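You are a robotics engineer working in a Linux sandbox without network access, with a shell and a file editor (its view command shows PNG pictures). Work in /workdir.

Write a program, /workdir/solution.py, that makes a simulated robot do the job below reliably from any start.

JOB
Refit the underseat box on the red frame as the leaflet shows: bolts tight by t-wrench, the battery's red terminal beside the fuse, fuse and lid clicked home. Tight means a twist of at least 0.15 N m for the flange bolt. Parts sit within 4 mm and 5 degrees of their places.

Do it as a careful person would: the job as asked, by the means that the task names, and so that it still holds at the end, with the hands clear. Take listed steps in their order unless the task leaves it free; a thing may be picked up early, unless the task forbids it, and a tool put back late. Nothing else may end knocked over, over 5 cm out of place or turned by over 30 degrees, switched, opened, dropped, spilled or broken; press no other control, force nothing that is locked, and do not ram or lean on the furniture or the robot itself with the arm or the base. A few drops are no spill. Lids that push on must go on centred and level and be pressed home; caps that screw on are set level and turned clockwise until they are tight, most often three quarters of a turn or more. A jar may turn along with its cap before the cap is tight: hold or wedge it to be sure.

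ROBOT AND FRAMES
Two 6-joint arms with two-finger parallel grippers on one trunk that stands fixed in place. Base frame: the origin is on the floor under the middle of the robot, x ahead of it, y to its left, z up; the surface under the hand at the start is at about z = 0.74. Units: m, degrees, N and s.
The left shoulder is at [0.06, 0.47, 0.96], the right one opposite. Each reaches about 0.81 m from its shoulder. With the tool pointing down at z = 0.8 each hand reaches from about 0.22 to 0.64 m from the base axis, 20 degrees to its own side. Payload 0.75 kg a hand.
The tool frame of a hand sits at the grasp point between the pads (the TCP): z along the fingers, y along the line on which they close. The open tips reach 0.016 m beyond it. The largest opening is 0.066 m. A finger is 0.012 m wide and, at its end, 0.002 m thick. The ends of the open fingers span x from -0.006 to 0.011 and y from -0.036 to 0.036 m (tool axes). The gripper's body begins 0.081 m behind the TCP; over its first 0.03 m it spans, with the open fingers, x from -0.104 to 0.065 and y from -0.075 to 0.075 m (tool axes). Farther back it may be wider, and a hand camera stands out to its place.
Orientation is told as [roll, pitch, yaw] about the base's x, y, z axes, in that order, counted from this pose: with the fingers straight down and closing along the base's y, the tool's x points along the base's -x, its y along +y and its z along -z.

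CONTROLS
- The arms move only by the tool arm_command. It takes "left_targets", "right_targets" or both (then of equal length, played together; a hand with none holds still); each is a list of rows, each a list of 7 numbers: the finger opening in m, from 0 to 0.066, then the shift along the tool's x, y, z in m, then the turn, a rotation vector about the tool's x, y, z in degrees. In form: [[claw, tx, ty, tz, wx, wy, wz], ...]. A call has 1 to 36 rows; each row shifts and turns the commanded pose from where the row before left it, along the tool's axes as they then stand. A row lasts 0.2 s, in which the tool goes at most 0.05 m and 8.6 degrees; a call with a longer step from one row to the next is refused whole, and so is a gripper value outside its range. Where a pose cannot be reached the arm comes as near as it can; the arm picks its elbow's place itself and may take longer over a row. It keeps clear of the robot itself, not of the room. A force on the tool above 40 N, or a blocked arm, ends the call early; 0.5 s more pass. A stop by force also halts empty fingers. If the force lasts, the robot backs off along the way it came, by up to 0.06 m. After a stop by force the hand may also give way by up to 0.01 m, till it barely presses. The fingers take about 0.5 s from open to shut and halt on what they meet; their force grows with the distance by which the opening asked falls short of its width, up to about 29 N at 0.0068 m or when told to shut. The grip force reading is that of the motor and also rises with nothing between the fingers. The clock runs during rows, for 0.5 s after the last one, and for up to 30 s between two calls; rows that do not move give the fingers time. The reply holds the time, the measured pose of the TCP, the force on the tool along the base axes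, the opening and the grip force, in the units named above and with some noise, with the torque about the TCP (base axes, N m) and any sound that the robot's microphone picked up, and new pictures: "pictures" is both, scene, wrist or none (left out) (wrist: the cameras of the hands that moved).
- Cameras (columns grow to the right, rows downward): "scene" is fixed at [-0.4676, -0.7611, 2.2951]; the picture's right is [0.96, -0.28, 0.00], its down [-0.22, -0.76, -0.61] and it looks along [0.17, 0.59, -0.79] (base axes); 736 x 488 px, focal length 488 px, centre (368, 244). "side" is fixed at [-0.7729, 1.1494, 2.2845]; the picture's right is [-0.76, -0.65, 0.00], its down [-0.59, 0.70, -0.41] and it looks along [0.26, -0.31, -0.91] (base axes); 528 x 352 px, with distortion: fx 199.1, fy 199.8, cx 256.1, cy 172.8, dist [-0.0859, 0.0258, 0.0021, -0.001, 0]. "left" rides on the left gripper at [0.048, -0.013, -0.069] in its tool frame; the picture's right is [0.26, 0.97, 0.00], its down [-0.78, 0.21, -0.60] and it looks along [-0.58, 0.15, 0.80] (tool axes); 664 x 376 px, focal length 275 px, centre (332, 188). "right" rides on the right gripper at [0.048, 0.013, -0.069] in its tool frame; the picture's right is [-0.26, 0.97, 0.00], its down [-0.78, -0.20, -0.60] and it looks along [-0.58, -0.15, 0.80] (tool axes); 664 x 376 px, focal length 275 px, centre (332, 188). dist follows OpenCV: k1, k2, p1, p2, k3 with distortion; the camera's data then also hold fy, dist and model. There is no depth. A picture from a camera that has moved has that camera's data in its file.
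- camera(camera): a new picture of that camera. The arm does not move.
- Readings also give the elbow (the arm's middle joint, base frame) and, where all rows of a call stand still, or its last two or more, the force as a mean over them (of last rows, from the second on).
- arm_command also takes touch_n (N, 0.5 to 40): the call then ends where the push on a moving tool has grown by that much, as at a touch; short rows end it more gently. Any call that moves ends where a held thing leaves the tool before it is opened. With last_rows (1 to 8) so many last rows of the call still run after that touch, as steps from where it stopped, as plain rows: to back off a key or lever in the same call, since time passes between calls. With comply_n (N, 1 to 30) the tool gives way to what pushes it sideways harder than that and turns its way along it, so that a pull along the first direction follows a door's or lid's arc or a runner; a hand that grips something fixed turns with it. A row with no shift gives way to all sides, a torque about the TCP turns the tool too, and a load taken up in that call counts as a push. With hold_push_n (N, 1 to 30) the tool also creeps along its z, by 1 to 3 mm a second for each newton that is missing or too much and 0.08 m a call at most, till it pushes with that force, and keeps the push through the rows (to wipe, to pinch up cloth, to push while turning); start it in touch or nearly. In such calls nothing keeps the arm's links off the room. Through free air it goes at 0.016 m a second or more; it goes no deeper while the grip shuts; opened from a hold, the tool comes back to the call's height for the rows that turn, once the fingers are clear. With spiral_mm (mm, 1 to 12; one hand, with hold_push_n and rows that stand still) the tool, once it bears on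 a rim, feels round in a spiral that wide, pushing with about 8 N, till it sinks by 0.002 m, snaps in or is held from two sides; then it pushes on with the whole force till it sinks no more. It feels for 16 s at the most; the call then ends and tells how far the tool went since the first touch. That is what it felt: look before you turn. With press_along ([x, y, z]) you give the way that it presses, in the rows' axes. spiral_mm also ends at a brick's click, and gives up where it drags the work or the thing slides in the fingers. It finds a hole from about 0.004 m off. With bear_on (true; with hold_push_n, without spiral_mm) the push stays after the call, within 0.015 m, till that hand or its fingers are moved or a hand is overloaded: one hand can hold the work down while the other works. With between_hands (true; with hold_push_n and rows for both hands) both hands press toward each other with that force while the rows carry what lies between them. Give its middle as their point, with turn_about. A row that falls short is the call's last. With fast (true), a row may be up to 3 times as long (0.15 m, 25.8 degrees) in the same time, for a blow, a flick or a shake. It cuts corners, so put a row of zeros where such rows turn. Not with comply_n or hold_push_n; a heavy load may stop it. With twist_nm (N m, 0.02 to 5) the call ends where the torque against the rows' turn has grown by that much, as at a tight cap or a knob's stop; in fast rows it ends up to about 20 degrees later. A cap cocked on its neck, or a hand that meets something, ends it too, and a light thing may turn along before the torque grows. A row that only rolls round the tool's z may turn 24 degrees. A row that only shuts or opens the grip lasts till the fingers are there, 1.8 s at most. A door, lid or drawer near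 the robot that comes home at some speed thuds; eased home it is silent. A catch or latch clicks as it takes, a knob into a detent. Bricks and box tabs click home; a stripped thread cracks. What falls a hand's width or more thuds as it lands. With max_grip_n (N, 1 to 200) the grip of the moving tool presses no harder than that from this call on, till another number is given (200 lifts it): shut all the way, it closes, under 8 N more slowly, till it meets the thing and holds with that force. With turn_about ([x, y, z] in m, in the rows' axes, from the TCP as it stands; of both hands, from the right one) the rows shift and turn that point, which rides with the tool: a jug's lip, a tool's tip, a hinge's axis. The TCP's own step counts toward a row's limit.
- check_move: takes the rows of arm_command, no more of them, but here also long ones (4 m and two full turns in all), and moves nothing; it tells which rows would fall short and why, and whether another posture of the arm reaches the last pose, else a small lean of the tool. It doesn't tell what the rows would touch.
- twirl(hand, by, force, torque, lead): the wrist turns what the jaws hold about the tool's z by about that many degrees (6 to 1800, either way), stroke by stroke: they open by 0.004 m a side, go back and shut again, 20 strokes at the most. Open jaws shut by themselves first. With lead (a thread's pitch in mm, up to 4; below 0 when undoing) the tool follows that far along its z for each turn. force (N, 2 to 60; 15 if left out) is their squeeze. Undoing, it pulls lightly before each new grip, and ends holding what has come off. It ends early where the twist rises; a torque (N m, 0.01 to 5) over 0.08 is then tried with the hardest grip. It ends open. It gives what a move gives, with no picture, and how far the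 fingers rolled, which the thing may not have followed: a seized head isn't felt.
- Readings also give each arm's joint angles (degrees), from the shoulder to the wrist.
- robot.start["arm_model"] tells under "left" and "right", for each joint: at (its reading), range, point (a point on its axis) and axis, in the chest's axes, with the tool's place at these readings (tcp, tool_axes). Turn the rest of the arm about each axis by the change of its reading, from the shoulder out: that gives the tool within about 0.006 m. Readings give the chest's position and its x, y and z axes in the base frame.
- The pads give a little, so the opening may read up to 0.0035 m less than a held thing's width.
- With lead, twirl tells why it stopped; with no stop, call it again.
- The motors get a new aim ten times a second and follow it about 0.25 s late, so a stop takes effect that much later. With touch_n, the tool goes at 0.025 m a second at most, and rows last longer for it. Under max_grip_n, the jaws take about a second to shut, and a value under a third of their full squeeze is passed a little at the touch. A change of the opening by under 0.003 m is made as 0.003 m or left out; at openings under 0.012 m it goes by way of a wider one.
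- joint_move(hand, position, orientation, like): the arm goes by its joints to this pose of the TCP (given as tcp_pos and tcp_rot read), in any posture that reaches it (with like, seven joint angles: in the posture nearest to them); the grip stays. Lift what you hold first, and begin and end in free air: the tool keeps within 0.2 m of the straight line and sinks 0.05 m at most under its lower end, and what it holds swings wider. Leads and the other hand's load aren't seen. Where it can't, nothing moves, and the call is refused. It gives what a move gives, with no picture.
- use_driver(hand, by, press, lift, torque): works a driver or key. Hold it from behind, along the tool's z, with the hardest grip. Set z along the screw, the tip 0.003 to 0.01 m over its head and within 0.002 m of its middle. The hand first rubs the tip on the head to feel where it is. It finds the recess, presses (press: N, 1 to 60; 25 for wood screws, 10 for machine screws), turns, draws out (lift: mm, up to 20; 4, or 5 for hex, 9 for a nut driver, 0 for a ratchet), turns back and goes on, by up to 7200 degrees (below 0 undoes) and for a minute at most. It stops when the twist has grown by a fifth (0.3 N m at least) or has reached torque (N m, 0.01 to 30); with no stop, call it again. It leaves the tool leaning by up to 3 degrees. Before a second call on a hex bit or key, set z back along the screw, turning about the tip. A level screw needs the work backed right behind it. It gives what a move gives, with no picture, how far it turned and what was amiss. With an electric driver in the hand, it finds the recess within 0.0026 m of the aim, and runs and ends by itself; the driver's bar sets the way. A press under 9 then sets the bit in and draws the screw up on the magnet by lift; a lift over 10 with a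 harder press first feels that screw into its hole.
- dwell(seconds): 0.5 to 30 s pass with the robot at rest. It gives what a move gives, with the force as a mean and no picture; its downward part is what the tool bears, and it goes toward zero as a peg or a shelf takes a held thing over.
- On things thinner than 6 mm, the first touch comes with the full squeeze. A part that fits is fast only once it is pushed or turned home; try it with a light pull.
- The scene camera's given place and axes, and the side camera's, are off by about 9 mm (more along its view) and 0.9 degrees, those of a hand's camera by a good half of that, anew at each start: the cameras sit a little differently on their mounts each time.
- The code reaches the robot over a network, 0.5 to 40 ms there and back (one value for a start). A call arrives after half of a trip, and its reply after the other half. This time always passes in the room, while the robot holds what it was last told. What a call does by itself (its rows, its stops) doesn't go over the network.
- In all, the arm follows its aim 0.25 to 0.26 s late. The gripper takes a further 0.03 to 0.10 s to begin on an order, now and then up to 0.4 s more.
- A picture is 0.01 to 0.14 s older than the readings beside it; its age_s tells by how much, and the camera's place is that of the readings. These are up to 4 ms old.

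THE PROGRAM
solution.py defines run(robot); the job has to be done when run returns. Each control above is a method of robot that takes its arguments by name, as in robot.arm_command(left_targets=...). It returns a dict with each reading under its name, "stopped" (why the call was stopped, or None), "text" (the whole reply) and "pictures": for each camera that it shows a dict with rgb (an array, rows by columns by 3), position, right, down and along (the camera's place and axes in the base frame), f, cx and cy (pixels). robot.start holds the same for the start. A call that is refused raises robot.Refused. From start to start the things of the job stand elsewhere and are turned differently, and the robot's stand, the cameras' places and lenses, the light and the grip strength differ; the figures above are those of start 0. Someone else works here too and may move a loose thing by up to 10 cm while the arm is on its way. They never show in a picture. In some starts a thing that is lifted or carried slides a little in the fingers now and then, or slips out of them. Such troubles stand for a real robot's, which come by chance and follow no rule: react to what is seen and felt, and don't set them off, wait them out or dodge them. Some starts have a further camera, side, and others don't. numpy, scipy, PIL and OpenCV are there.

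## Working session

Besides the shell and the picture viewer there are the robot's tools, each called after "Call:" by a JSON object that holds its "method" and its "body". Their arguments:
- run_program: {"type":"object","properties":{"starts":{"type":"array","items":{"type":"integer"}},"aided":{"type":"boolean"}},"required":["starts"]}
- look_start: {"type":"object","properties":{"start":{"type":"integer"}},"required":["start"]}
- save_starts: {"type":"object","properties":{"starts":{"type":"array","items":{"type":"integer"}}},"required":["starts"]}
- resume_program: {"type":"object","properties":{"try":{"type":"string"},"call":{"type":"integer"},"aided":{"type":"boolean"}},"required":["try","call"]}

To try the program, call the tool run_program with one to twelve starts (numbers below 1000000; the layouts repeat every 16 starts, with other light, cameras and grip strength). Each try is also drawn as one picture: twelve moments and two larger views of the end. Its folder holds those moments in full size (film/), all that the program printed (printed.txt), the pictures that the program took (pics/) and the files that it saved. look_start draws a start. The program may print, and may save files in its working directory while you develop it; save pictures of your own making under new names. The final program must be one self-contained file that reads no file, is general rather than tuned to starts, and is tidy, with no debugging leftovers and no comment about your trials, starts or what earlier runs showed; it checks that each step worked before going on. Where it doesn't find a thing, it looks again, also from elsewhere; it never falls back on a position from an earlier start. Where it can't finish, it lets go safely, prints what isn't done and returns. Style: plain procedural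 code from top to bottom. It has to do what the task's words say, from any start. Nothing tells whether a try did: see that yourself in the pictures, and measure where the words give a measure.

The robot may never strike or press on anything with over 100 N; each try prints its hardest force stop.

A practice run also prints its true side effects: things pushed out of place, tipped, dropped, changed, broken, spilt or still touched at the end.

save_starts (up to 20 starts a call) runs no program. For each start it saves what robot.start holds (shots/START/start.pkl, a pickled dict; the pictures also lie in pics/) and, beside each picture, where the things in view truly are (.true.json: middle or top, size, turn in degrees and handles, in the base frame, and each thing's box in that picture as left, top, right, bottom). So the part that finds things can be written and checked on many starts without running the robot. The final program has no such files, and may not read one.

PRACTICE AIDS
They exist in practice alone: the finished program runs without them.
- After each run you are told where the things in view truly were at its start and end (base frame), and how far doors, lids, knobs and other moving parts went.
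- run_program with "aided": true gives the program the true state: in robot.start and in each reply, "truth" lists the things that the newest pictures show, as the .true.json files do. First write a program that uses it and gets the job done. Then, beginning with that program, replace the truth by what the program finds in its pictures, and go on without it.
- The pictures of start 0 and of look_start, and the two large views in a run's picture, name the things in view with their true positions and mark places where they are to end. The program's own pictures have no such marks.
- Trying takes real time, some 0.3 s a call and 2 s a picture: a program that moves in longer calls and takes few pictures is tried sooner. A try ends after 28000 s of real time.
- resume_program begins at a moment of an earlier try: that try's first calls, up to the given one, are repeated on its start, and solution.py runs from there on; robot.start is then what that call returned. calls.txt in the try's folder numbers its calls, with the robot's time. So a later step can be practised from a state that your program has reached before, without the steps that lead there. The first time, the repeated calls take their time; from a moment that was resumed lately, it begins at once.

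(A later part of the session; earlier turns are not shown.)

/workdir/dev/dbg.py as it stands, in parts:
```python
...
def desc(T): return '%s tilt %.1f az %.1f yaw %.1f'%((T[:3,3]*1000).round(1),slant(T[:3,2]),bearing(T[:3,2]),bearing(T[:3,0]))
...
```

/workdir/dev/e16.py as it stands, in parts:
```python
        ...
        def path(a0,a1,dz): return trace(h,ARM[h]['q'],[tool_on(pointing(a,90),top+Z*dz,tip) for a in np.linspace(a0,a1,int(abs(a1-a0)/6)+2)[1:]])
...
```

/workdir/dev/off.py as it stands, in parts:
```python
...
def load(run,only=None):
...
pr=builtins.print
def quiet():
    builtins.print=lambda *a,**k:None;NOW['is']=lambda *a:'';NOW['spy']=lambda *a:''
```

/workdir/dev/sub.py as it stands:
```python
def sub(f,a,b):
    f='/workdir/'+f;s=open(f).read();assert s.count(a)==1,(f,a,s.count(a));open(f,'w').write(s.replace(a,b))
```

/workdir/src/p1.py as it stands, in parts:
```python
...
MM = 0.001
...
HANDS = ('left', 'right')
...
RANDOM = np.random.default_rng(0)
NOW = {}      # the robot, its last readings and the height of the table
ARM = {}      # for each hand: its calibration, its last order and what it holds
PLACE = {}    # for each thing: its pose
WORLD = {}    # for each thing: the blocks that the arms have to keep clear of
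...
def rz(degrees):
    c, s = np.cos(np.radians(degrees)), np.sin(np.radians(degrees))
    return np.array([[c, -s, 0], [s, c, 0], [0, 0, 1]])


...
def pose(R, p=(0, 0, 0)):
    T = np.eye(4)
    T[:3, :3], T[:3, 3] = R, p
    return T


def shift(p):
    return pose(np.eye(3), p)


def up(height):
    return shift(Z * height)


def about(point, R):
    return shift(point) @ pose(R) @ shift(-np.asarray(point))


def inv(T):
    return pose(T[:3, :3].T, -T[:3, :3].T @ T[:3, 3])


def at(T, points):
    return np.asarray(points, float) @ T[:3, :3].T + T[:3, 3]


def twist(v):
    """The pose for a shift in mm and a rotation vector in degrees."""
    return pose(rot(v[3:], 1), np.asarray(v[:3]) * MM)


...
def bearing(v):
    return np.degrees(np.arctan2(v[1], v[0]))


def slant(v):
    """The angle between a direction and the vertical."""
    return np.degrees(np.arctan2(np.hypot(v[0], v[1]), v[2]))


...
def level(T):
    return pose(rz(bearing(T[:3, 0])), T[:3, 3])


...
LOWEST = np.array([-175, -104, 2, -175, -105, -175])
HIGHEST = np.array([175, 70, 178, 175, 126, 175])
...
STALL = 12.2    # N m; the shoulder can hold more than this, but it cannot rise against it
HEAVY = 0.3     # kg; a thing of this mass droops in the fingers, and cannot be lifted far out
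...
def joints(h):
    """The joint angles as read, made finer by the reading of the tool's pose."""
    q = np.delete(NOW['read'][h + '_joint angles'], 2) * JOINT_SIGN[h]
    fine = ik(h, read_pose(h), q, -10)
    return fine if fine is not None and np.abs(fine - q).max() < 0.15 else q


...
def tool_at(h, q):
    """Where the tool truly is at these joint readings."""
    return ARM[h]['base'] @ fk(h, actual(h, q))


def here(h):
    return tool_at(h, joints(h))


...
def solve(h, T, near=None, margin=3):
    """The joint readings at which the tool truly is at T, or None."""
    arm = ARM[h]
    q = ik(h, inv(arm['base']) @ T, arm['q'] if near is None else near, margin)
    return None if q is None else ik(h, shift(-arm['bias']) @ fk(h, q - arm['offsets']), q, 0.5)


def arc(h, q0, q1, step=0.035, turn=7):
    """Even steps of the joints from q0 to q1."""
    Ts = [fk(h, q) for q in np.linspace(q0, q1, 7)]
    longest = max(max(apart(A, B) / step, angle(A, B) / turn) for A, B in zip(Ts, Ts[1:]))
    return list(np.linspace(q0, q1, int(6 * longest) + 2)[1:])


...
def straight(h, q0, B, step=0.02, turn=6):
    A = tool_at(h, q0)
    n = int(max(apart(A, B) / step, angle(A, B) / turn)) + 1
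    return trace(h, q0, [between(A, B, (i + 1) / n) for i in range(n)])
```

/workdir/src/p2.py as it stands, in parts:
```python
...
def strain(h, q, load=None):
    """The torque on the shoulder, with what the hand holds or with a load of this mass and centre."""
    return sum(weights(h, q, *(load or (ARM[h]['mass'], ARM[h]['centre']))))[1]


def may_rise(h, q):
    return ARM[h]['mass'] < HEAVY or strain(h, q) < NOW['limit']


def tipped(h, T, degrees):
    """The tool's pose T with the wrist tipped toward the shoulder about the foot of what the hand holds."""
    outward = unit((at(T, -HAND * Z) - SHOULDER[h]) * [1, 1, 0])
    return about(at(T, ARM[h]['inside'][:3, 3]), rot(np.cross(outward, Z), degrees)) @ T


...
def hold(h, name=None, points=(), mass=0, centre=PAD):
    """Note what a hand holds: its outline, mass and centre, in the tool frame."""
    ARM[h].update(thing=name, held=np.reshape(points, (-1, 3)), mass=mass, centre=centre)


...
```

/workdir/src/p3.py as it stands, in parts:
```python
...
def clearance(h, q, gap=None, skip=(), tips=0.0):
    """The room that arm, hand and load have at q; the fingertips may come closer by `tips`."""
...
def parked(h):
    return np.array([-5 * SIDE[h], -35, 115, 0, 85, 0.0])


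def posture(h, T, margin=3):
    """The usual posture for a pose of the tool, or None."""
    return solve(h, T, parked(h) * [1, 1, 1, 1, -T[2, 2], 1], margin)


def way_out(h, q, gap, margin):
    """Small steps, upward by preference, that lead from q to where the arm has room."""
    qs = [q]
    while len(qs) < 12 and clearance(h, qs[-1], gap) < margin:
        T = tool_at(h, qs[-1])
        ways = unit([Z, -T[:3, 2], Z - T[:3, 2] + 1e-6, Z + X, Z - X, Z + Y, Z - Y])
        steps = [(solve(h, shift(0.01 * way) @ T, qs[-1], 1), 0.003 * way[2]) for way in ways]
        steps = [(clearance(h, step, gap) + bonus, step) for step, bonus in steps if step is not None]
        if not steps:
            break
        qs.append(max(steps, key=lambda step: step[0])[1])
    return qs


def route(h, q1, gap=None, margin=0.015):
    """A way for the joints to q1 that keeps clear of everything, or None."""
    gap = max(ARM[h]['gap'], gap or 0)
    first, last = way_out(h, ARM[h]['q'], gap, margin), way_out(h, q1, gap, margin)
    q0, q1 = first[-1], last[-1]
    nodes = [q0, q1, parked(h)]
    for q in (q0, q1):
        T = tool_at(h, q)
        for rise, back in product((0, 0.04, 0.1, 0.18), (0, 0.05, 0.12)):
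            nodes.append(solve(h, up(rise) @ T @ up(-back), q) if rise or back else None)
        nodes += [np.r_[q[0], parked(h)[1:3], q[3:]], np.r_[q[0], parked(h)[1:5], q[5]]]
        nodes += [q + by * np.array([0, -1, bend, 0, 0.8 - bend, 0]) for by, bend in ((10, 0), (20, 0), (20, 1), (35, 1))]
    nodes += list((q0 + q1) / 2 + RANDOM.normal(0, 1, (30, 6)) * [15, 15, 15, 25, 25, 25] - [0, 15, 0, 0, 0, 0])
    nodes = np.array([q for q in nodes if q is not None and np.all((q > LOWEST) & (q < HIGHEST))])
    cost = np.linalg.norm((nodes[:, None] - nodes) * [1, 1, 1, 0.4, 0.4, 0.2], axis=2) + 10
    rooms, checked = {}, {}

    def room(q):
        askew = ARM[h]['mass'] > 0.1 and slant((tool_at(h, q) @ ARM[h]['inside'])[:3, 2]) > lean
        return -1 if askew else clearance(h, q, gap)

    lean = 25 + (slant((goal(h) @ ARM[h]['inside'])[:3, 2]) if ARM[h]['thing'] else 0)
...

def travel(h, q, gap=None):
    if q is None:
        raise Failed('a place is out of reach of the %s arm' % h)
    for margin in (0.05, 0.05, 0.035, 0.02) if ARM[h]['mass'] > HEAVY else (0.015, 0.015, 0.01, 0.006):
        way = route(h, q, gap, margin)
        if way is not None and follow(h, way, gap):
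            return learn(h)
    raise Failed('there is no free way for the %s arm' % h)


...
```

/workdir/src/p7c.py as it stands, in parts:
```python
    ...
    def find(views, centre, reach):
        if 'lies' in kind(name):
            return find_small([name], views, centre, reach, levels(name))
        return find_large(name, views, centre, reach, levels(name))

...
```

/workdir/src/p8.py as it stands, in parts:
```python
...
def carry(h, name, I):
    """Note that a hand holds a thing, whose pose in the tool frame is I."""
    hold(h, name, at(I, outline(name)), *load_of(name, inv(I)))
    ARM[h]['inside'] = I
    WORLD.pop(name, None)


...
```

```bash
cd /workdir; for s in 1 4 2; do echo == $s; grep -n "Trouble: the.*shoulder\|Trouble: there is no free" -B9 -A7 runs/060_start$s/debug.txt | grep -v settle | cut -c1-190 | head -50; done
```

```text
== 1
404-   hold battery [-0.5  0.5  0.5] tilt 0.3 az -37.7 yaw 0.6 0.4 0.0388 tilt 0 | TRUE off [-2.   0.  -3.7] yaw 74 tilt 0
405-   put down battery [326.7   1.2 740. ] tilt 0.0 az 0.0 yaw -60.0
406-   see battery [329.2   0.9 740.1] tilt 0.1 az -96.8 yaw -61.7 0.5 | TRUE off [-1.8  0.9 -3.5] yaw -62 tilt 0
407-   pre battery left [323.9  -2.1 820.9] tilt 137.9 az 28.4 yaw -151.8 [ 0.4 -0.4 -0. ] 0.48 | TRUE off [-1.3  0.5 -3.5] yaw -62 tilt 0
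410-   slid [-0.015  0.026  0.   ] [ 0.1 -0.1  1.5] tilt 0.4 az 56.9 yaw -0.5 11.283581972848015
411-   hold battery [ 0.9 -0.7  0.7] tilt 0.7 az -164.7 yaw 0.4 0.4 0.0388 tilt 0 | TRUE off [-1.8 -0.3 -2.9] yaw -62 tilt 1
412- ['traced', 'fit_battery', 'fetch', 'go_above', 'travel', 'follow', 'spared']
413:Trouble: the left shoulder cannot lift its load
414-   put down battery [326.7   1.2 740. ] tilt 0.0 az 0.0 yaw 140.0
415-   box [542.8 -99.4 752.9] tilt 0.5 az -10.2 yaw -89.8 0.51 | none
416-   see battery [329.5  -1.4 739.8] tilt 0.1 az 86.0 yaw 139.0 0.51 | TRUE off [-1.5  0.6 -3.8] yaw 139 tilt 0
417-   pre battery left [333.5   3.2 820.5] tilt 137.9 az -130.9 yaw 49.0 [ 0.3 -0.   0.2] 0.48 | TRUE off [-1.2  0.5 -3.6] yaw 139 tilt 0
420-   slid [-0.008  0.013  0.   ] [-0.6  1.9  0.1] tilt 0.2 az 101.3 yaw 0.3 11.124541828692053
421-   hold battery [0.  0.  0.8] tilt 0.1 az 90.3 yaw 0.6 0.37 0.0388 tilt 0 | TRUE off [-2.   0.9 -3.6] yaw 139 tilt 0
422- ['traced', 'fit_battery', 'fetch', 'go_above', 'travel', 'follow', 'spared']
423:Trouble: the left shoulder cannot lift its load
424-   put down battery [326.7   1.2 740. ] tilt 0.0 az 0.0 yaw 140.0
425-   box [542.4 -99.1 753.8] tilt 0.4 az -9.0 yaw -89.9 0.5 | none
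426-   see battery [326.6  -0.1 740. ] tilt 0.1 az -57.0 yaw 139.9 0.5 | TRUE off [-2.4 -0.1 -3.7] yaw 139 tilt 0
427-   pre battery left [330.5   4.4 820.7] tilt 138.0 az -130.2 yaw 49.9 [0.3 0.5 0.2] 0.49 | TRUE off [-2.1  0.3 -3.5] yaw 139 tilt 0
430-   hold battery [-0.3 -0.2  0.5] tilt 0.3 az 30.7 yaw 0.8 0.37 0.0388 tilt 0 | TRUE off [-1.6  0.3 -3.3] yaw 140 tilt 0
== 4
19-   ring [-0.6  0.8  0.3] 0.31
20-   ring [-1.7 -0.4  0.2] 0.3
21-   see box [ 698.5 -454.3  739.7] tilt 0.1 az 57.2 yaw -177.7 0.53 | none
22-   pre box right [ 672.1 -354.6  834.1] tilt 149.7 az -11.2 yaw -0.7 [-0.4 -2.1 -0.1] 0.68 | none
25-   slid [-0.044 -0.008  0.   ] [ 0.7 -1.4  0.3] tilt 0.5 az -44.2 yaw -0.2 11.37364547395366
26-   hold box [ -4.7  -8.7 -10.8] tilt 6.5 az 80.1 yaw 2.6 0.57 0.004 tilt 7 | none
27- ['traced', 'fit_box', 'fetch', 'go_above', 'travel']
28:Trouble: there is no free way for the right arm
29-   put down box [ 403.2 -357.   740. ] tilt 0.0 az 0.0 yaw 180.0
30-   see box [ 404.4 -355.2  739.4] tilt 0.2 az -98.0 yaw -179.9 0.49 | none
31-   pre box right [ 381.6 -255.   834.2] tilt 149.7 az -12.9 yaw -3.0 [-0.3 -0.4 -0. ] 0.69 | none
34-   hold box [-5.2 -8.6 -9.8] tilt 6.5 az 83.5 yaw 2.5 0.63 0.004 tilt 7 | none
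35- ['traced', 'fit_box', 'fetch', 'go_above', 'travel']
36:Trouble: there is no free way for the right arm
37-   put down box [ 403.2 -386.8  740. ] tilt 0.0 az 0.0 yaw 0.0
38-   see box [ 406.  -388.7  740.1] tilt 0.3 az 64.2 yaw 0.2 0.51 | none
39-   pre box right [ 429.  -488.8  835. ] tilt 149.6 az 167.3 yaw 177.1 [-0.8  0.8 -0.1] 0.59 | none
42-   hold box [-5.7 -9.  -9.7] tilt 6.5 az 85.5 yaw 2.5 0.75 0.004 tilt 7 | none
43-   hold box [-2.3 -3.5 -3.9] tilt 2.0 az 84.8 yaw 1.2 0.69 0.004 tilt 2 | none
== 2
47-   see bolt 1 [359.6 253.5 747.5] tilt 104.3 az 66.0 yaw 179.7 0.54 | TRUE off [0.4 0.1 0.6] yaw 128 tilt 106
48-   see lid [574.9 292.3 740.8] tilt 0.1 az 122.9 yaw -92.3 0.46 | TRUE off [0.9 0.4 0.8] yaw -92 tilt 0
49-   pre bolt 1 left [361.9 258.8 758.7] tilt 178.3 az 66.0 yaw -114.0 [-0.3  0.3 -0. ] 0.22 | TRUE off [0.  0.4 0.6] yaw 128 tilt 106
52-   put down bolt 1 [328.7 274.  747.8] tilt 106.0 az 120.0 yaw -60.0
53-   see bolt 1 [328.3 273.9 748. ] tilt 106.6 az 118.8 yaw -125.1 0.6 | TRUE off [0.6 0.5 1.1] yaw -177 tilt 107
54-   see lid [574.9 292.4 741. ] tilt 0.1 az 138.7 yaw -92.5 0.44 | TRUE off [0.9 0.5 1. ] yaw -92 tilt 0
55- ['traced', 'start_bolt', 'fetch', 'take', 'travel']
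56:Trouble: there is no free way for the left arm
57-   ring [0.8 0.6 0.1] 0.48
58-   see bolt 1 [329.  273.5 747.2] tilt 103.5 az 119.6 yaw -129.6 0.56 | TRUE off [1.2 0.1 0.3] yaw -177 tilt 107
59-   see lid [574.7 292.5 740.5] tilt 0.1 az 156.9 yaw -92.0 0.44 | TRUE off [0.6 0.6 0.5] yaw -92 tilt 0
60-   pre bolt 1 left [324.5 281.4 757.3] tilt 139.5 az -60.4 yaw 119.6 [-0.5  1.1 -0.1] 0.26 | TRUE off [0.7 1.1 0.3] yaw -177 tilt 107
63-   hold bolt 1 [-0.3  0.1 -0.8] tilt 1.8 az -117.3 yaw -0.0 0.36 0.0127 tilt 102 | TRUE off [-0.1  0.7  0.4] yaw -171 tilt 101
```

```bash
cd /workdir; cat > tmp/i3.py <<'E'
import sys;sys.path.insert(0,'/workdir/dev')
from off import *
import off
quiet()
def state(run,name,h,P0,find):
    V,L=load(run,lambda v:False)
    v=[v for v in V if v['hand']==h and find(v)][0]
    NOW['read']=[r for c,k,r in L[:v['call']] if 'left_tcp_pos' in r][-1]
    for g in HANDS: ARM[g]['q']=joints(g);ARM[g]['gap']=0.066;hold(g)
    ARM[h]['gap']=0
    return V,L
V,L=state('060_start1','battery','left',None,lambda v:0.036<v['gap']<0.04 and abs(v['tool'][0,3]-0.309)<0.006 and abs(bearing(v['tool'][:3,2])-28)<4)
h='left';P=pose(rz(-62),[0.3142,0.0269,0.780]);carry(h,'battery',inv(here(h))@P)
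NOW['limit']=STALL-0.55
WORLD.pop('astray',0);WORLD.pop('unseen',0)
seat=PLACE['box']@shift(np.array([-111.9,0,4.4])*MM);T=up(0.018)@seat@inv(ARM[h]['inside'])
q=posture(h,T,1.5);pr(ARM[h]['q'],strain(h,ARM[h]['q']),q,strain(h,q),NOW['limit'],list(WORLD))
q1=solve(h,up(0.097)@(T if may_rise(h,q) else tipped(h,T,5)),q,1.5)
for m in (0.05,0.035,0.02):
    a,b=way_out(h,ARM[h]['q'],0,m),way_out(h,q1,0,m)
    pr(m,[(round(x[1],1),round(strain(h,x),2),round(clearance(h,x,0)*1000)) for x in a],[(round(x[1],1),round(strain(h,x),2),round(clearance(h,x,0)*1000)) for x in b])
    w=route(h,q1,None,m)
    pr(w and [(float(round(x[1],1)),float(round(strain(h,x),1))) for x in w])
E
export OMP_NUM_THREADS=1; python tmp/i3.py | sed 's/np.float64//g'
```

```text
[ -74.0746   44.3303   69.2406   39.4413   82.3977 -113.5528] 11.166058485406722 [-51.9068  57.796   43.8211  37.3226  59.2456 -66.7137] 13.191613843525372 11.649999999999999 ['room', 'frame', 'lid', 'rack', 'stand', 'box', 'bolt 1', 'bolt 2', 'bolt 3', 'bolt 4', 'wrench']
0.05 [((44.3), (11.17), 28), ((44.1), (11.21), 35), ((43.9), (11.25), 42), ((43.8), (11.29), 49), ((43.0), (11.27), 50), ((42.3), (11.25), 54)] [((47.0), (12.73), 18), ((48.7), (12.86), 20), ((50.3), (12.98), 23), ((52.4), (13.11), 30), ((56.4), (13.28), 36), ((55.6), (13.21), 40), ((58.2), (13.26), 49), ((54.7), (13.11), 52)]
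[(44.1, 11.2), (43.9, 11.2), (43.8, 11.3), (43.0, 11.3), (42.3, 11.3), (42.1, 11.3), (41.8, 11.4), (41.6, 11.4), (41.3, 11.4), (41.1, 11.3), (41.1, 11.3), (43.0, 11.6), (44.9, 11.8), (46.9, 12.1), (48.8, 12.4), (50.8, 12.6), (52.7, 12.9), (54.7, 13.1), (54.7, 13.1), (58.2, 13.3), (55.6, 13.2), (56.4, 13.3), (52.4, 13.1), (50.3, 13.0), (48.7, 12.9), (47.0, 12.7)]
0.035 [((44.3), (11.17), 28), ((44.1), (11.21), 35), ((43.9), (11.25), 42)] [((47.0), (12.73), 18), ((48.7), (12.86), 20), ((50.3), (12.98), 23), ((52.4), (13.11), 30), ((56.4), (13.28), 36)]
[(44.1, 11.2), (43.9, 11.2), (43.0, 11.3), (42.1, 11.4), (41.2, 11.4), (40.3, 11.3), (39.4, 11.2), (38.5, 11.1), (38.5, 11.1), (40.7, 11.4), (43.0, 11.7), (45.2, 12.0), (47.4, 12.3), (49.7, 12.5), (51.9, 12.8), (54.2, 13.0), (56.4, 13.3), (56.4, 13.3), (52.4, 13.1), (50.3, 13.0), (48.7, 12.9), (47.0, 12.7)]
0.02 [((44.3), (11.17), 28)] [((47.0), (12.73), 18), ((48.7), (12.86), 20), ((50.3), (12.98), 23)]
[(43.0, 11.2), (41.8, 11.3), (40.5, 11.2), (39.2, 11.2), (37.9, 11.1), (36.6, 10.9), (36.6, 10.9), (38.3, 11.2), (40.0, 11.5), (41.8, 11.8), (43.5, 12.0), (45.2, 12.3), (46.9, 12.5), (48.6, 12.8), (50.3, 13.0), (50.3, 13.0), (48.7, 12.9), (47.0, 12.7)]
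```

```bash
cd /workdir; cat > tmp/ed.py <<'E'
exec(open('/workdir/dev/sub.py').read())
sub('src/p3.py','''def way_out(h, q, gap, margin):
    """Small steps, upward by preference, that lead from q to where the arm has room."""''','''def way_out(h, q, gap, margin, arriving=False):
    """Small steps, upward by preference, that lead from q to where the arm has room, or back from there."""''')
sub('src/p3.py','''        steps = [(clearance(h, step, gap) + bonus, step) for step, bonus in steps if step is not None]
''','''        steps = [(clearance(h, step, gap) + bonus, step) for step, bonus in steps
                 if step is not None and (not arriving or step[1] < qs[-1][1] or may_rise(h, step))]
''')
sub('src/p3.py',"way_out(h, q1, gap, margin)\n","way_out(h, q1, gap, margin, True)\n")
E
python tmp/ed.py; cat > tmp/i4.py <<'E'
exec(open('/workdir/tmp/i3.py').read().split("V,L=state(")[0])
V,L=state('060_start4','box','right',None,lambda v:0.002<v['gap']<0.006 and abs(v['tool'][0,3]-0.3816)<0.01)
D=pickle.load(open('/workdir/runs/060_start4/ck_01.pkl','rb'));WORLD.clear();WORLD.update(D['world']);PLACE.update(D['place'])
h='right';P=pose(rz(-179.9),[0.4044,-0.3552,0.7794]);I=inv(here(h))@P@twist([-5.2,-8.6,-9.8,-6.5,1,2.5]);carry(h,'box',I)
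NOW['limit']=STALL-0.55
seat=level(PLACE['frame'])@up(0.014);T=up(0.023)@seat@inv(I)
q=posture(h,T,1.5);pr(desc(seat),desc(T),ARM[h]['q'],strain(h,ARM[h]['q']),q,strain(h,q),NOW['limit'],list(WORLD))
q1=solve(h,up(0.122)@(T if may_rise(h,q) else tipped(h,T,5)),q,1.5);pr(q1)
for m in (0.05,0.035,0.02):
    a,b=way_out(h,ARM[h]['q'],0,m),way_out(h,q1,0,m,True)
    pr(m,[(round(x[1],1),round(strain(h,x),2),round(clearance(h,x,0)*1000)) for x in a],[(round(x[1],1),round(strain(h,x),2),round(clearance(h,x,0)*1000)) for x in b])
    for i in range(4):
        w=route(h,q1,None,m)
        pr(w and [(float(round(x[1],1)),float(round(strain(h,x),1))) for x in w[::4]])
E
export OMP_NUM_THREADS=1; python tmp/i3.py | sed 's/np.float64//g' | grep -v "^0.0"; python tmp/i4.py | sed 's/np.float64//g'
```

```text
[ -74.0746   44.3303   69.2406   39.4413   82.3977 -113.5528] 11.166058485406722 [-51.9068  57.796   43.8211  37.3226  59.2456 -66.7137] 13.191613843525372 11.649999999999999 ['room', 'frame', 'lid', 'rack', 'stand', 'box', 'bolt 1', 'bolt 2', 'bolt 3', 'bolt 4', 'wrench']
[(44.1, 11.2), (43.9, 11.2), (43.8, 11.3), (43.0, 11.3), (42.3, 11.3), (40.9, 11.3), (39.5, 11.2), (38.1, 11.1), (38.1, 11.1), (38.0, 11.3), (38.0, 11.4), (37.9, 11.6), (37.8, 11.8), (37.8, 11.9), (37.8, 11.9), (41.0, 12.2), (44.3, 12.5), (44.3, 12.5), (45.0, 12.6), (45.8, 12.7), (46.6, 12.7), (46.6, 12.7), (46.8, 12.7), (47.0, 12.7)]
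[(44.1, 11.2), (43.9, 11.2), (43.1, 11.3), (42.2, 11.3), (41.4, 11.3), (40.5, 11.3), (39.7, 11.2), (39.7, 11.2), (40.6, 11.4), (41.4, 11.6), (42.3, 11.8), (43.2, 12.0), (44.0, 12.3), (44.9, 12.5), (45.8, 12.7), (45.8, 12.7), (46.6, 12.7), (46.6, 12.7), (46.8, 12.7), (47.0, 12.7)]
[(43.2, 11.2), (42.1, 11.2), (41.0, 11.2), (39.9, 11.2), (38.8, 11.1), (38.8, 11.1), (39.8, 11.3), (40.7, 11.5), (41.7, 11.7), (42.7, 11.9), (43.7, 12.1), (44.7, 12.3), (45.7, 12.5), (46.6, 12.7), (46.6, 12.7), (46.8, 12.7), (47.0, 12.7)]
[545.5 -51.1 754.4] tilt 0.0 az 0.0 yaw -90.0 [441.8 -73.  870.1] tilt 148.4 az 63.3 yaw 88.0 [ 46.9939   8.4853 124.2796 -42.364   38.6219 -93.1639] 6.889202486547305 [ 42.2185  27.9876  93.6864  22.3583  28.8018 124.82  ] 11.019962845753195 11.649999999999999 ['room', 'frame', 'battery', 'lid', 'rack', 'wrench', 'stand', 'fuse', 'bolt 1', 'bolt 2', 'bolt 3', 'bolt 4']
[ 42.2867  19.2699  82.7109  15.0857  47.6187 134.1549]
0.05 [((8.5), (6.89), 8), ((6.7), (6.74), 15), ((5.0), (6.59), 19), ((3.3), (6.44), 26), ((1.6), (6.29), 32), ((-0.1), (6.15), 38), ((-1.8), (6.01), 44), ((-3.0), (5.96), 44), ((-4.1), (5.91), 44), ((-5.1), (5.87), 44), ((-6.1), (5.82), 44), ((-7.0), (5.79), 44)] [((19.3), (10.7), 40), ((18.9), (10.69), 50)]
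None
None
None
None
0.035 [((8.5), (6.89), 8), ((6.7), (6.74), 15), ((5.0), (6.59), 19), ((3.3), (6.44), 26), ((1.6), (6.29), 32), ((-0.1), (6.15), 38)] [((19.3), (10.7), 40)]
None
None
None
None
0.02 [((8.5), (6.89), 8), ((6.7), (6.74), 15), ((5.0), (6.59), 19), ((3.3), (6.44), 26)] [((19.3), (10.7), 40)]
None
None
None
None
```

```bash
cd /workdir; cat > tmp/ed.py <<'E'
exec(open('/workdir/dev/sub.py').read())
sub('src/p3.py','''    nodes += list((q0 + q1) / 2 + RANDOM.normal(0, 1, (30, 6)) * [15, 15, 15, 25, 25, 25] - [0, 15, 0, 0, 0, 0])
''','''        for turn, *by in RANDOM.normal((0, 0, 0, 0.12), (80, 0.07, 0.07, 0.06), (40 * (ARM[h]['mass'] > 0.1), 4)):
            nodes.append(solve(h, shift(by) @ about(at(T, ARM[h]['centre']), rz(turn)) @ T, q))
    nodes += list((q0 + q1) / 2 + RANDOM.normal(0, 1, (30, 6)) * [15, 15, 15, 25, 25, 25] - [0, 15, 0, 0, 0, 0])
''')
E
python tmp/ed.py; sed -i 's/w=route(h,q1,None,m)/t0=time.process_time();w=route(h,q1,None,m);pr(time.process_time()-t0,end=" ")/; s/float(round(strain(h,x),1))) for x in w\[::4\]/int(x[5]),int(clearance(h,x)*1000),int(slant((tool_at(h,x)@I)[:3,2]))) for x in w[::4]/' tmp/i4.py; export OMP_NUM_THREADS=1; python tmp/i4.py | sed 's/np.float64//g'
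```

```text
[545.5 -51.1 754.4] tilt 0.0 az 0.0 yaw -90.0 [441.8 -73.  870.1] tilt 148.4 az 63.3 yaw 88.0 [ 46.9939   8.4853 124.2796 -42.364   38.6219 -93.1639] 6.889202486547305 [ 42.2185  27.9876  93.6864  22.3583  28.8018 124.82  ] 11.019962845753195 11.649999999999999 ['room', 'frame', 'battery', 'lid', 'rack', 'wrench', 'stand', 'fuse', 'bolt 1', 'bolt 2', 'bolt 3', 'bolt 4']
[ 42.2867  19.2699  82.7109  15.0857  47.6187 134.1549]
0.05 [((8.5), (6.89), 8), ((6.7), (6.74), 15), ((5.0), (6.59), 19), ((3.3), (6.44), 26), ((1.6), (6.29), 32), ((-0.1), (6.15), 38), ((-1.8), (6.01), 44), ((-3.0), (5.96), 44), ((-4.1), (5.91), 44), ((-5.1), (5.87), 44), ((-6.1), (5.82), 44), ((-7.0), (5.79), 44)] [((19.3), (10.7), 40), ((18.9), (10.69), 50)]
5.870202253 None
4.231280257000001 [(6.7, -94, 15, 6), (-0.1, -102, 38, 6), (-5.1, -110, 44, 6), (-2.3, -120, 48, 6), (4.8, -130, 95, 6), (27.9, -118, 102, 6), (31.9, -104, 91, 11), (28.2, -82, 79, 19), (24.6, -61, 77, 24), (20.9, -39, 83, 25), (17.2, -18, 68, 22), (13.5, 3, 88, 16), (9.9, 24, 115, 8), (6.2, 46, 116, 6), (8.0, 70, 103, 11), (10.5, 102, 79, 11), (13.0, 134, 92, 0), (18.9, 134, 50, 0)]
3.573968924999999 None
4.440775413999999 [(6.7, -94, 15, 6), (-0.1, -102, 38, 6), (-5.1, -110, 44, 6), (-0.7, -109, 49, 6), (12.0, -101, 92, 6), (20.9, -91, 73, 6), (32.3, -76, 66, 6), (30.5, -59, 67, 12), (21.1, -32, 70, 22), (11.8, -6, 72, 27), (2.4, 20, 91, 27), (-7.0, 47, 118, 21), (-16.3, 73, 118, 11), (-25.7, 100, 102, 6), (-14.5, 109, 118, 6), (0.3, 120, 117, 4), (15.2, 131, 65, 1)]
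0.035 [((8.5), (6.89), 8), ((6.7), (6.74), 15), ((5.0), (6.59), 19), ((3.3), (6.44), 26), ((1.6), (6.29), 32), ((-0.1), (6.15), 38)] [((19.3), (10.7), 40)]
3.8096583929999994 [(6.7, -94, 15, 6), (-0.1, -102, 38, 6), (-9.1, -117, 49, 6), (10.1, -105, 76, 6), (11.4, -91, 68, 12), (13.2, -73, 68, 19), (15.0, -54, 65, 23), (16.8, -36, 42, 23), (18.5, -17, 37, 21), (20.3, 0, 35, 16), (22.1, 18, 48, 9), (23.9, 37, 57, 5), (22.1, 55, 62, 8), (17.8, 83, 76, 8), (13.4, 112, 113, 0), (16.9, 125, 72, 0)]
2.4121114440000007 [(6.7, -94, 15, 6), (-0.1, -102, 38, 6), (-7.7, -118, 63, 6), (-8.8, -120, 69, 7), (1.9, -98, 45, 8), (12.7, -77, 77, 7), (20.8, -61, 57, 6), (19.7, -36, 66, 16), (18.6, -12, 48, 22), (17.6, 12, 54, 23), (16.5, 37, 68, 19), (15.5, 61, 100, 9), (14.7, 80, 113, 0), (17.0, 107, 71, 3), (19.3, 134, 40, 0)]
2.2336104829999996 [(6.7, -94, 15, 6), (-0.1, -102, 38, 6), (-4.5, -109, 36, 6), (4.6, -97, 51, 6), (13.7, -86, 78, 6), (14.7, -61, 67, 17), (15.7, -37, 71, 23), (16.7, -13, 43, 25), (17.7, 10, 47, 21), (18.7, 34, 65, 12), (19.7, 59, 88, 0), (19.2, 82, 54, 6), (18.6, 113, 49, 6), (18.1, 136, 80, 0)]
1.3576134740000008 [(6.7, -94, 15, 6), (-0.1, -102, 38, 6), (-2.3, -107, 42, 6), (6.8, -98, 53, 6), (13.6, -91, 67, 6), (13.0, -66, 66, 19), (12.5, -40, 71, 27), (12.0, -15, 47, 31), (11.4, 9, 41, 28), (10.9, 35, 64, 20), (10.3, 60, 96, 7), (11.1, 79, 101, 1), (15.2, 107, 49, 4), (19.3, 134, 40, 0)]
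0.02 [((8.5), (6.89), 8), ((6.7), (6.74), 15), ((5.0), (6.59), 19), ((3.3), (6.44), 26)] [((19.3), (10.7), 40)]
2.938204037000002 [(6.7, -94, 15, 6), (6.0, -97, 32, 6), (11.4, -94, 38, 6), (17.7, -83, 53, 7), (27.5, -61, 54, 6), (28.3, -43, 55, 12), (25.1, -17, 51, 21), (21.8, 7, 39, 25), (18.5, 33, 64, 23), (15.3, 59, 97, 16), (12.0, 85, 114, 3), (13.2, 102, 114, 1), (17.3, 123, 64, 1)]
5.723091712000002 [(6.7, -94, 15, 6), (5.1, -99, 30, 6), (8.8, -99, 70, 6), (11.7, -90, 70, 8), (15.7, -73, 48, 11), (19.6, -56, 55, 11), (23.6, -39, 45, 9), (27.5, -21, 32, 6), (26.6, -6, 45, 10), (14.8, 20, 28, 23), (3.1, 47, 28, 29), (-8.6, 73, 83, 28), (-20.3, 100, 118, 22), (-32.1, 127, 80, 20), (-24.1, 134, 117, 17), (-2.4, 134, 118, 8), (19.3, 134, 40, 0)]
1.364975065000003 [(6.7, -94, 15, 6), (3.1, -97, 37, 6), (2.7, -94, 38, 6), (3.5, -82, 59, 12), (5.5, -58, 53, 23), (7.4, -34, 60, 29), (9.3, -11, 39, 31), (11.2, 12, 55, 27), (13.1, 36, 71, 19), (15.1, 59, 94, 7), (16.4, 78, 94, 1), (17.8, 106, 44, 4), (19.3, 134, 40, 0)]
4.735749892999998 [(6.7, -94, 15, 6), (4.1, -105, 26, 6), (5.7, -120, 86, 6), (10.1, -113, 107, 7), (17.9, -93, 83, 7), (25.8, -73, 96, 6), (24.6, -54, 97, 15), (23.1, -28, 74, 24), (21.5, -3, 63, 29), (19.9, 21, 60, 28), (18.4, 47, 75, 22), (16.8, 72, 103, 11), (15.6, 91, 113, 0), (17.7, 115, 68, 2), (19.3, 134, 40, 0)]
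```

```bash
cd /workdir; cat > tmp/ed.py <<'E'
exec(open('/workdir/dev/sub.py').read())
s=open('src/p3.py').read()
a=s.index('def route(');b=s.index('def travel(')
new='''def waypoints(h, q0, q1):
    """Postures by way of which the arm may get from q0 to q1, starting with these two."""
    nodes = [q0, q1, parked(h)]
    for q in (q0, q1):
        T = tool_at(h, q)
        for rise, back in product((0, 0.04, 0.1, 0.18), (0, 0.05, 0.12)):
            nodes.append(solve(h, up(rise) @ T @ up(-back), q) if rise or back else None)
        nodes += [np.r_[q[0], parked(h)[1:3], q[3:]], np.r_[q[0], parked(h)[1:5], q[5]]]
        nodes += [q + by * np.array([0, -1, bend, 0, 0.8 - bend, 0]) for by, bend in ((10, 0), (20, 0), (20, 1), (35, 1))]
        for turn, *by in RANDOM.normal((0, 0, 0, 0.12), (80, 0.07, 0.07, 0.06), (40 * (ARM[h]['mass'] > HEAVY), 4)):
            nodes.append(solve(h, shift(by) @ about(at(T, ARM[h]['centre']), rz(turn)) @ T, q))
    nodes += list((q0 + q1) / 2 + RANDOM.normal(0, 1, (30, 6)) * [15, 15, 15, 25, 25, 25] - [0, 15, 0, 0, 0, 0])
    return np.array([q for q in nodes if q is not None and np.all((q > LOWEST) & (q < HIGHEST))])


def route(h, q1, gap=None, margin=0.015, lean=25):
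    """A way for the joints to q1 that keeps clear of everything and a load about upright, or None."""
    def slope(q):
        return slant((tool_at(h, q) @ ARM[h]['inside'])[:3, 2]) if ARM[h]['mass'] > 0.1 else 0

    def room(q):
        return -1 if slope(q) > lean else clearance(h, q, gap)

    def free(qs, need):
        return all(room(b) > need and (b[1] > a[1] - 0.1 or may_rise(h, a)) for a, b in zip(qs, qs[1:]))

    def leg(a, b, need):
        qs = straight(h, a, tool_at(h, b)) if ARM[h]['mass'] > HEAVY else None
        if qs and np.abs(qs[-1] - b).max() < 1 and min(abs(q[4]) for q in qs) > 12 and free([a] + qs, need):
            return qs
        return arc(h, a, b) if free([a] + arc(h, a, b, 0.02, 7), need) else None

    gap, lean = max(ARM[h]['gap'], gap or 0), lean + slope(ARM[h]['q'])
    first, last = way_out(h, ARM[h]['q'], gap, margin), way_out(h, q1, gap, margin, True)
    nodes = waypoints(h, first[-1], last[-1])
    cost = np.linalg.norm((nodes[:, None] - nodes) * [1, 1, 1, 0.4, 0.4, 0.2], axis=2) + 10
    rooms, legs = {}, {}
    while True:
        length, before = dijkstra(sparse.csr_matrix(cost), indices=1, return_predecessors=True)
        if np.isinf(length[0]):
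            return None
        i, way = 0, first[1:]
        while i != 1:
            j = before[i]
            for k in {i, j} - set(rooms):
                rooms[k] = room(nodes[k])
            if j > 1 and rooms[j] < margin:
                cost[j], cost[:, j] = 0, 0
                break
            if (i, j) not in legs:
                legs[i, j] = leg(nodes[i], nodes[j], min(margin, rooms[i] - MM, rooms[j] - MM))
            if legs[i, j] is None:
                cost[j, i] = 0
                break
            way += legs[i, j] + [nodes[j]] * int(j != 1)
            i = j
        else:
            return way + last[::-1]


'''
open('src/p3.py','w').write(s[:a]+new+s[b:])
sub('src/p3.py','''    for margin in (0.05, 0.05, 0.035, 0.02) if ARM[h]['mass'] > HEAVY else (0.015, 0.015, 0.01, 0.006):
        way = route(h, q, gap, margin)
''','''    heavy = ARM[h]['mass'] > HEAVY
    for margin, lean in zip((0.05, 0.035, 0.035, 0.02) if heavy else (0.015, 0.015, 0.01, 0.006), (8, 8, 15, 25)):
        way = route(h, q, gap, margin, lean if heavy else 25)
''')
E
python tmp/ed.py; sed -i 's/route(h,q1,None,m)/route(h,q1,None,m,8)/' tmp/i4.py tmp/i3.py; export OMP_NUM_THREADS=1; python tmp/i4.py | sed 's/np.float64//g' | cut -c1-330;  python tmp/i3.py | sed 's/np.float64//g' | grep -v "^0.0"
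```

```text
[545.5 -51.1 754.4] tilt 0.0 az 0.0 yaw -90.0 [441.8 -73.  870.1] tilt 148.4 az 63.3 yaw 88.0 [ 46.9939   8.4853 124.2796 -42.364   38.6219 -93.1639] 6.889202486547305 [ 42.2185  27.9876  93.6864  22.3583  28.8018 124.82  ] 11.019962845753195 11.649999999999999 ['room', 'frame', 'battery', 'lid', 'rack', 'wrench', 'stand', 'fuse
[ 42.2867  19.2699  82.7109  15.0857  47.6187 134.1549]
0.05 [((8.5), (6.89), 8), ((6.7), (6.74), 15), ((5.0), (6.59), 19), ((3.3), (6.44), 26), ((1.6), (6.29), 32), ((-0.1), (6.15), 38), ((-1.8), (6.01), 44), ((-3.0), (5.96), 44), ((-4.1), (5.91), 44), ((-5.1), (5.87), 44), ((-6.1), (5.82), 44), ((-7.0), (5.79), 44)] [((19.3), (10.7), 40), ((18.9), (10.69), 50)]
3.7586291430000003 None
3.29406831 None
2.6069690340000005 None
3.2140916419999996 None
0.035 [((8.5), (6.89), 8), ((6.7), (6.74), 15), ((5.0), (6.59), 19), ((3.3), (6.44), 26), ((1.6), (6.29), 32), ((-0.1), (6.15), 38)] [((19.3), (10.7), 40)]
3.3045916480000006 [(6.7, -94, 15, 6), (-0.1, -102, 38, 6), (-6.9, -113, 38, 6), (-3.9, -113, 48, 6), (16.9, -94, 72, 7), (37.7, -76, 64, 6), (41.4, -62, 63, 8), (38.3, -43, 62, 12), (35.2, -24, 47, 14), (32.1, -5, 39, 13), (29.0, 13, 44, 9), (25.9, 32, 65, 6), (22.2, 44, 59, 6), (15.3, 57, 65, 5), (11.0, 70, 59, 4), (9.4, 85, 5
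3.5672742359999994 None
1.781752812999997 [(6.7, -94, 15, 6), (-0.1, -102, 38, 6), (-8.9, -123, 45, 6), (-13.4, -140, 101, 6), (-14.1, -151, 118, 6), (-9.3, -125, 91, 6), (-2.7, -103, 44, 6), (4.6, -85, 48, 6), (11.9, -68, 65, 6), (17.6, -54, 74, 6), (25.1, -31, 39, 5), (29.2, -4, 81, 4), (28.7, 21, 84, 2), (24.4, 43, 88, 1), (19.7, 59, 88, 0), (17.1, 
3.580445329 [(6.7, -94, 15, 6), (-0.1, -102, 38, 6), (2.6, -111, 38, 6), (9.0, -115, 64, 6), (13.4, -99, 64, 6), (19.8, -81, 60, 6), (26.1, -64, 55, 6), (30.1, -50, 50, 6), (32.3, -28, 52, 5), (29.9, -3, 62, 4), (23.5, 18, 70, 3), (14.7, 38, 79, 2), (4.8, 57, 85, 3), (-5.2, 78, 87, 4), (-13.4, 110, 86, 6), (-11.8, 133, 80, 6), (
0.02 [((8.5), (6.89), 8), ((6.7), (6.74), 15), ((5.0), (6.59), 19), ((3.3), (6.44), 26)] [((19.3), (10.7), 40)]
3.812405250000001 [(6.7, -94, 15, 6), (3.7, -98, 35, 6), (7.4, -96, 30, 6), (12.8, -94, 53, 6), (22.5, -72, 50, 6), (30.0, -56, 54, 6), (25.2, -36, 61, 11), (20.4, -16, 35, 13), (15.6, 3, 67, 13), (10.8, 23, 105, 9), (6.0, 43, 116, 6), (2.6, 56, 117, 6), (0.3, 70, 117, 5), (0.8, 84, 107, 3), (4.1, 98, 85, 2), (10.3, 115, 63, 1),
3.117949722999999 [(6.7, -94, 15, 6), (2.4, -100, 36, 6), (3.9, -100, 37, 6), (9.8, -99, 80, 6), (12.9, -86, 64, 6), (17.3, -71, 49, 6), (21.5, -56, 57, 6), (25.2, -41, 47, 6), (28.0, -25, 31, 6), (29.5, -13, 48, 6), (26.2, 12, 31, 5), (21.9, 35, 33, 4), (17.7, 57, 36, 3), (15.0, 80, 39, 2), (15.6, 107, 38, 0), (19.3, 134, 40, 0
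2.1413267890000043 [(6.7, -94, 15, 6), (3.1, -97, 37, 6), (2.7, -94, 38, 6), (6.5, -84, 55, 6), (14.0, -66, 84, 6), (20.4, -47, 66, 6), (24.6, -26, 34, 6), (25.9, -5, 68, 6), (27.4, 15, 68, 5), (26.0, 40, 64, 4), (22.4, 62, 57, 3), (18.9, 85, 44, 2), (18.0, 115, 41, 0)]
4.636895809000002 [(6.7, -94, 15, 6), (4.6, -95, 29, 6), (9.5, -88, 25, 6), (17.5, -80, 39, 6), (29.5, -72, 66, 6), (32.7, -61, 75, 6), (28.6, -40, 73, 6), (22.3, -19, 37, 6), (14.4, 0, 42, 6), (5.4, 16, 39, 6), (2.7, 31, 91, 6), (2.4, 51, 82, 4), (3.3, 70, 71, 3), (6.5, 90, 60, 2), (12.5, 113, 48, 1), (19.3, 134, 40, 0)]
[ -74.0746   44.3303   69.2406   39.4413   82.3977 -113.5528] 11.166058485406722 [-51.9068  57.796   43.8211  37.3226  59.2456 -66.7137] 13.191613843525372 11.649999999999999 ['room', 'frame', 'lid', 'rack', 'stand', 'box', 'bolt 1', 'bolt 2', 'bolt 3', 'bolt 4', 'wrench']
[(44.1, 11.2), (43.9, 11.2), (43.8, 11.3), (43.0, 11.3), (42.3, 11.3), (41.2, 11.2), (40.2, 11.2), (39.4, 11.2), (38.8, 11.1), (38.3, 11.1), (38.1, 11.1), (38.1, 11.1), (37.9, 11.2), (37.8, 11.3), (37.9, 11.4), (38.1, 11.5), (38.5, 11.6), (39.1, 11.8), (39.9, 11.9), (41.0, 12.1), (42.5, 12.3), (44.3, 12.5), (44.3, 12.5), (45.0, 12.6), (45.8, 12.7), (46.6, 12.7), (46.6, 12.7), (46.8, 12.7), (47.0, 12.7)]
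[(44.1, 11.2), (43.9, 11.2), (42.7, 11.2), (41.7, 11.2), (40.8, 11.2), (40.2, 11.2), (39.7, 11.2), (39.4, 11.2), (39.4, 11.2), (39.7, 11.2), (39.7, 11.2), (39.1, 11.2), (38.7, 11.3), (38.4, 11.3), (38.3, 11.4), (38.5, 11.5), (38.8, 11.6), (39.3, 11.7), (40.0, 11.9), (41.0, 12.0), (42.3, 12.2), (43.8, 12.4), (45.8, 12.7), (45.8, 12.7), (46.6, 12.7), (46.6, 12.7), (46.8, 12.7), (47.0, 12.7)]
[(42.6, 11.1), (41.1, 11.1), (39.7, 11.0), (38.5, 11.0), (37.6, 11.0), (37.6, 11.0), (37.5, 11.0), (37.5, 11.1), (37.6, 11.2), (37.9, 11.3), (38.3, 11.4), (38.8, 11.6), (39.5, 11.7), (40.4, 11.9), (41.5, 12.1), (42.9, 12.3), (44.6, 12.5), (46.6, 12.7), (46.6, 12.7), (46.8, 12.7), (47.0, 12.7)]
```

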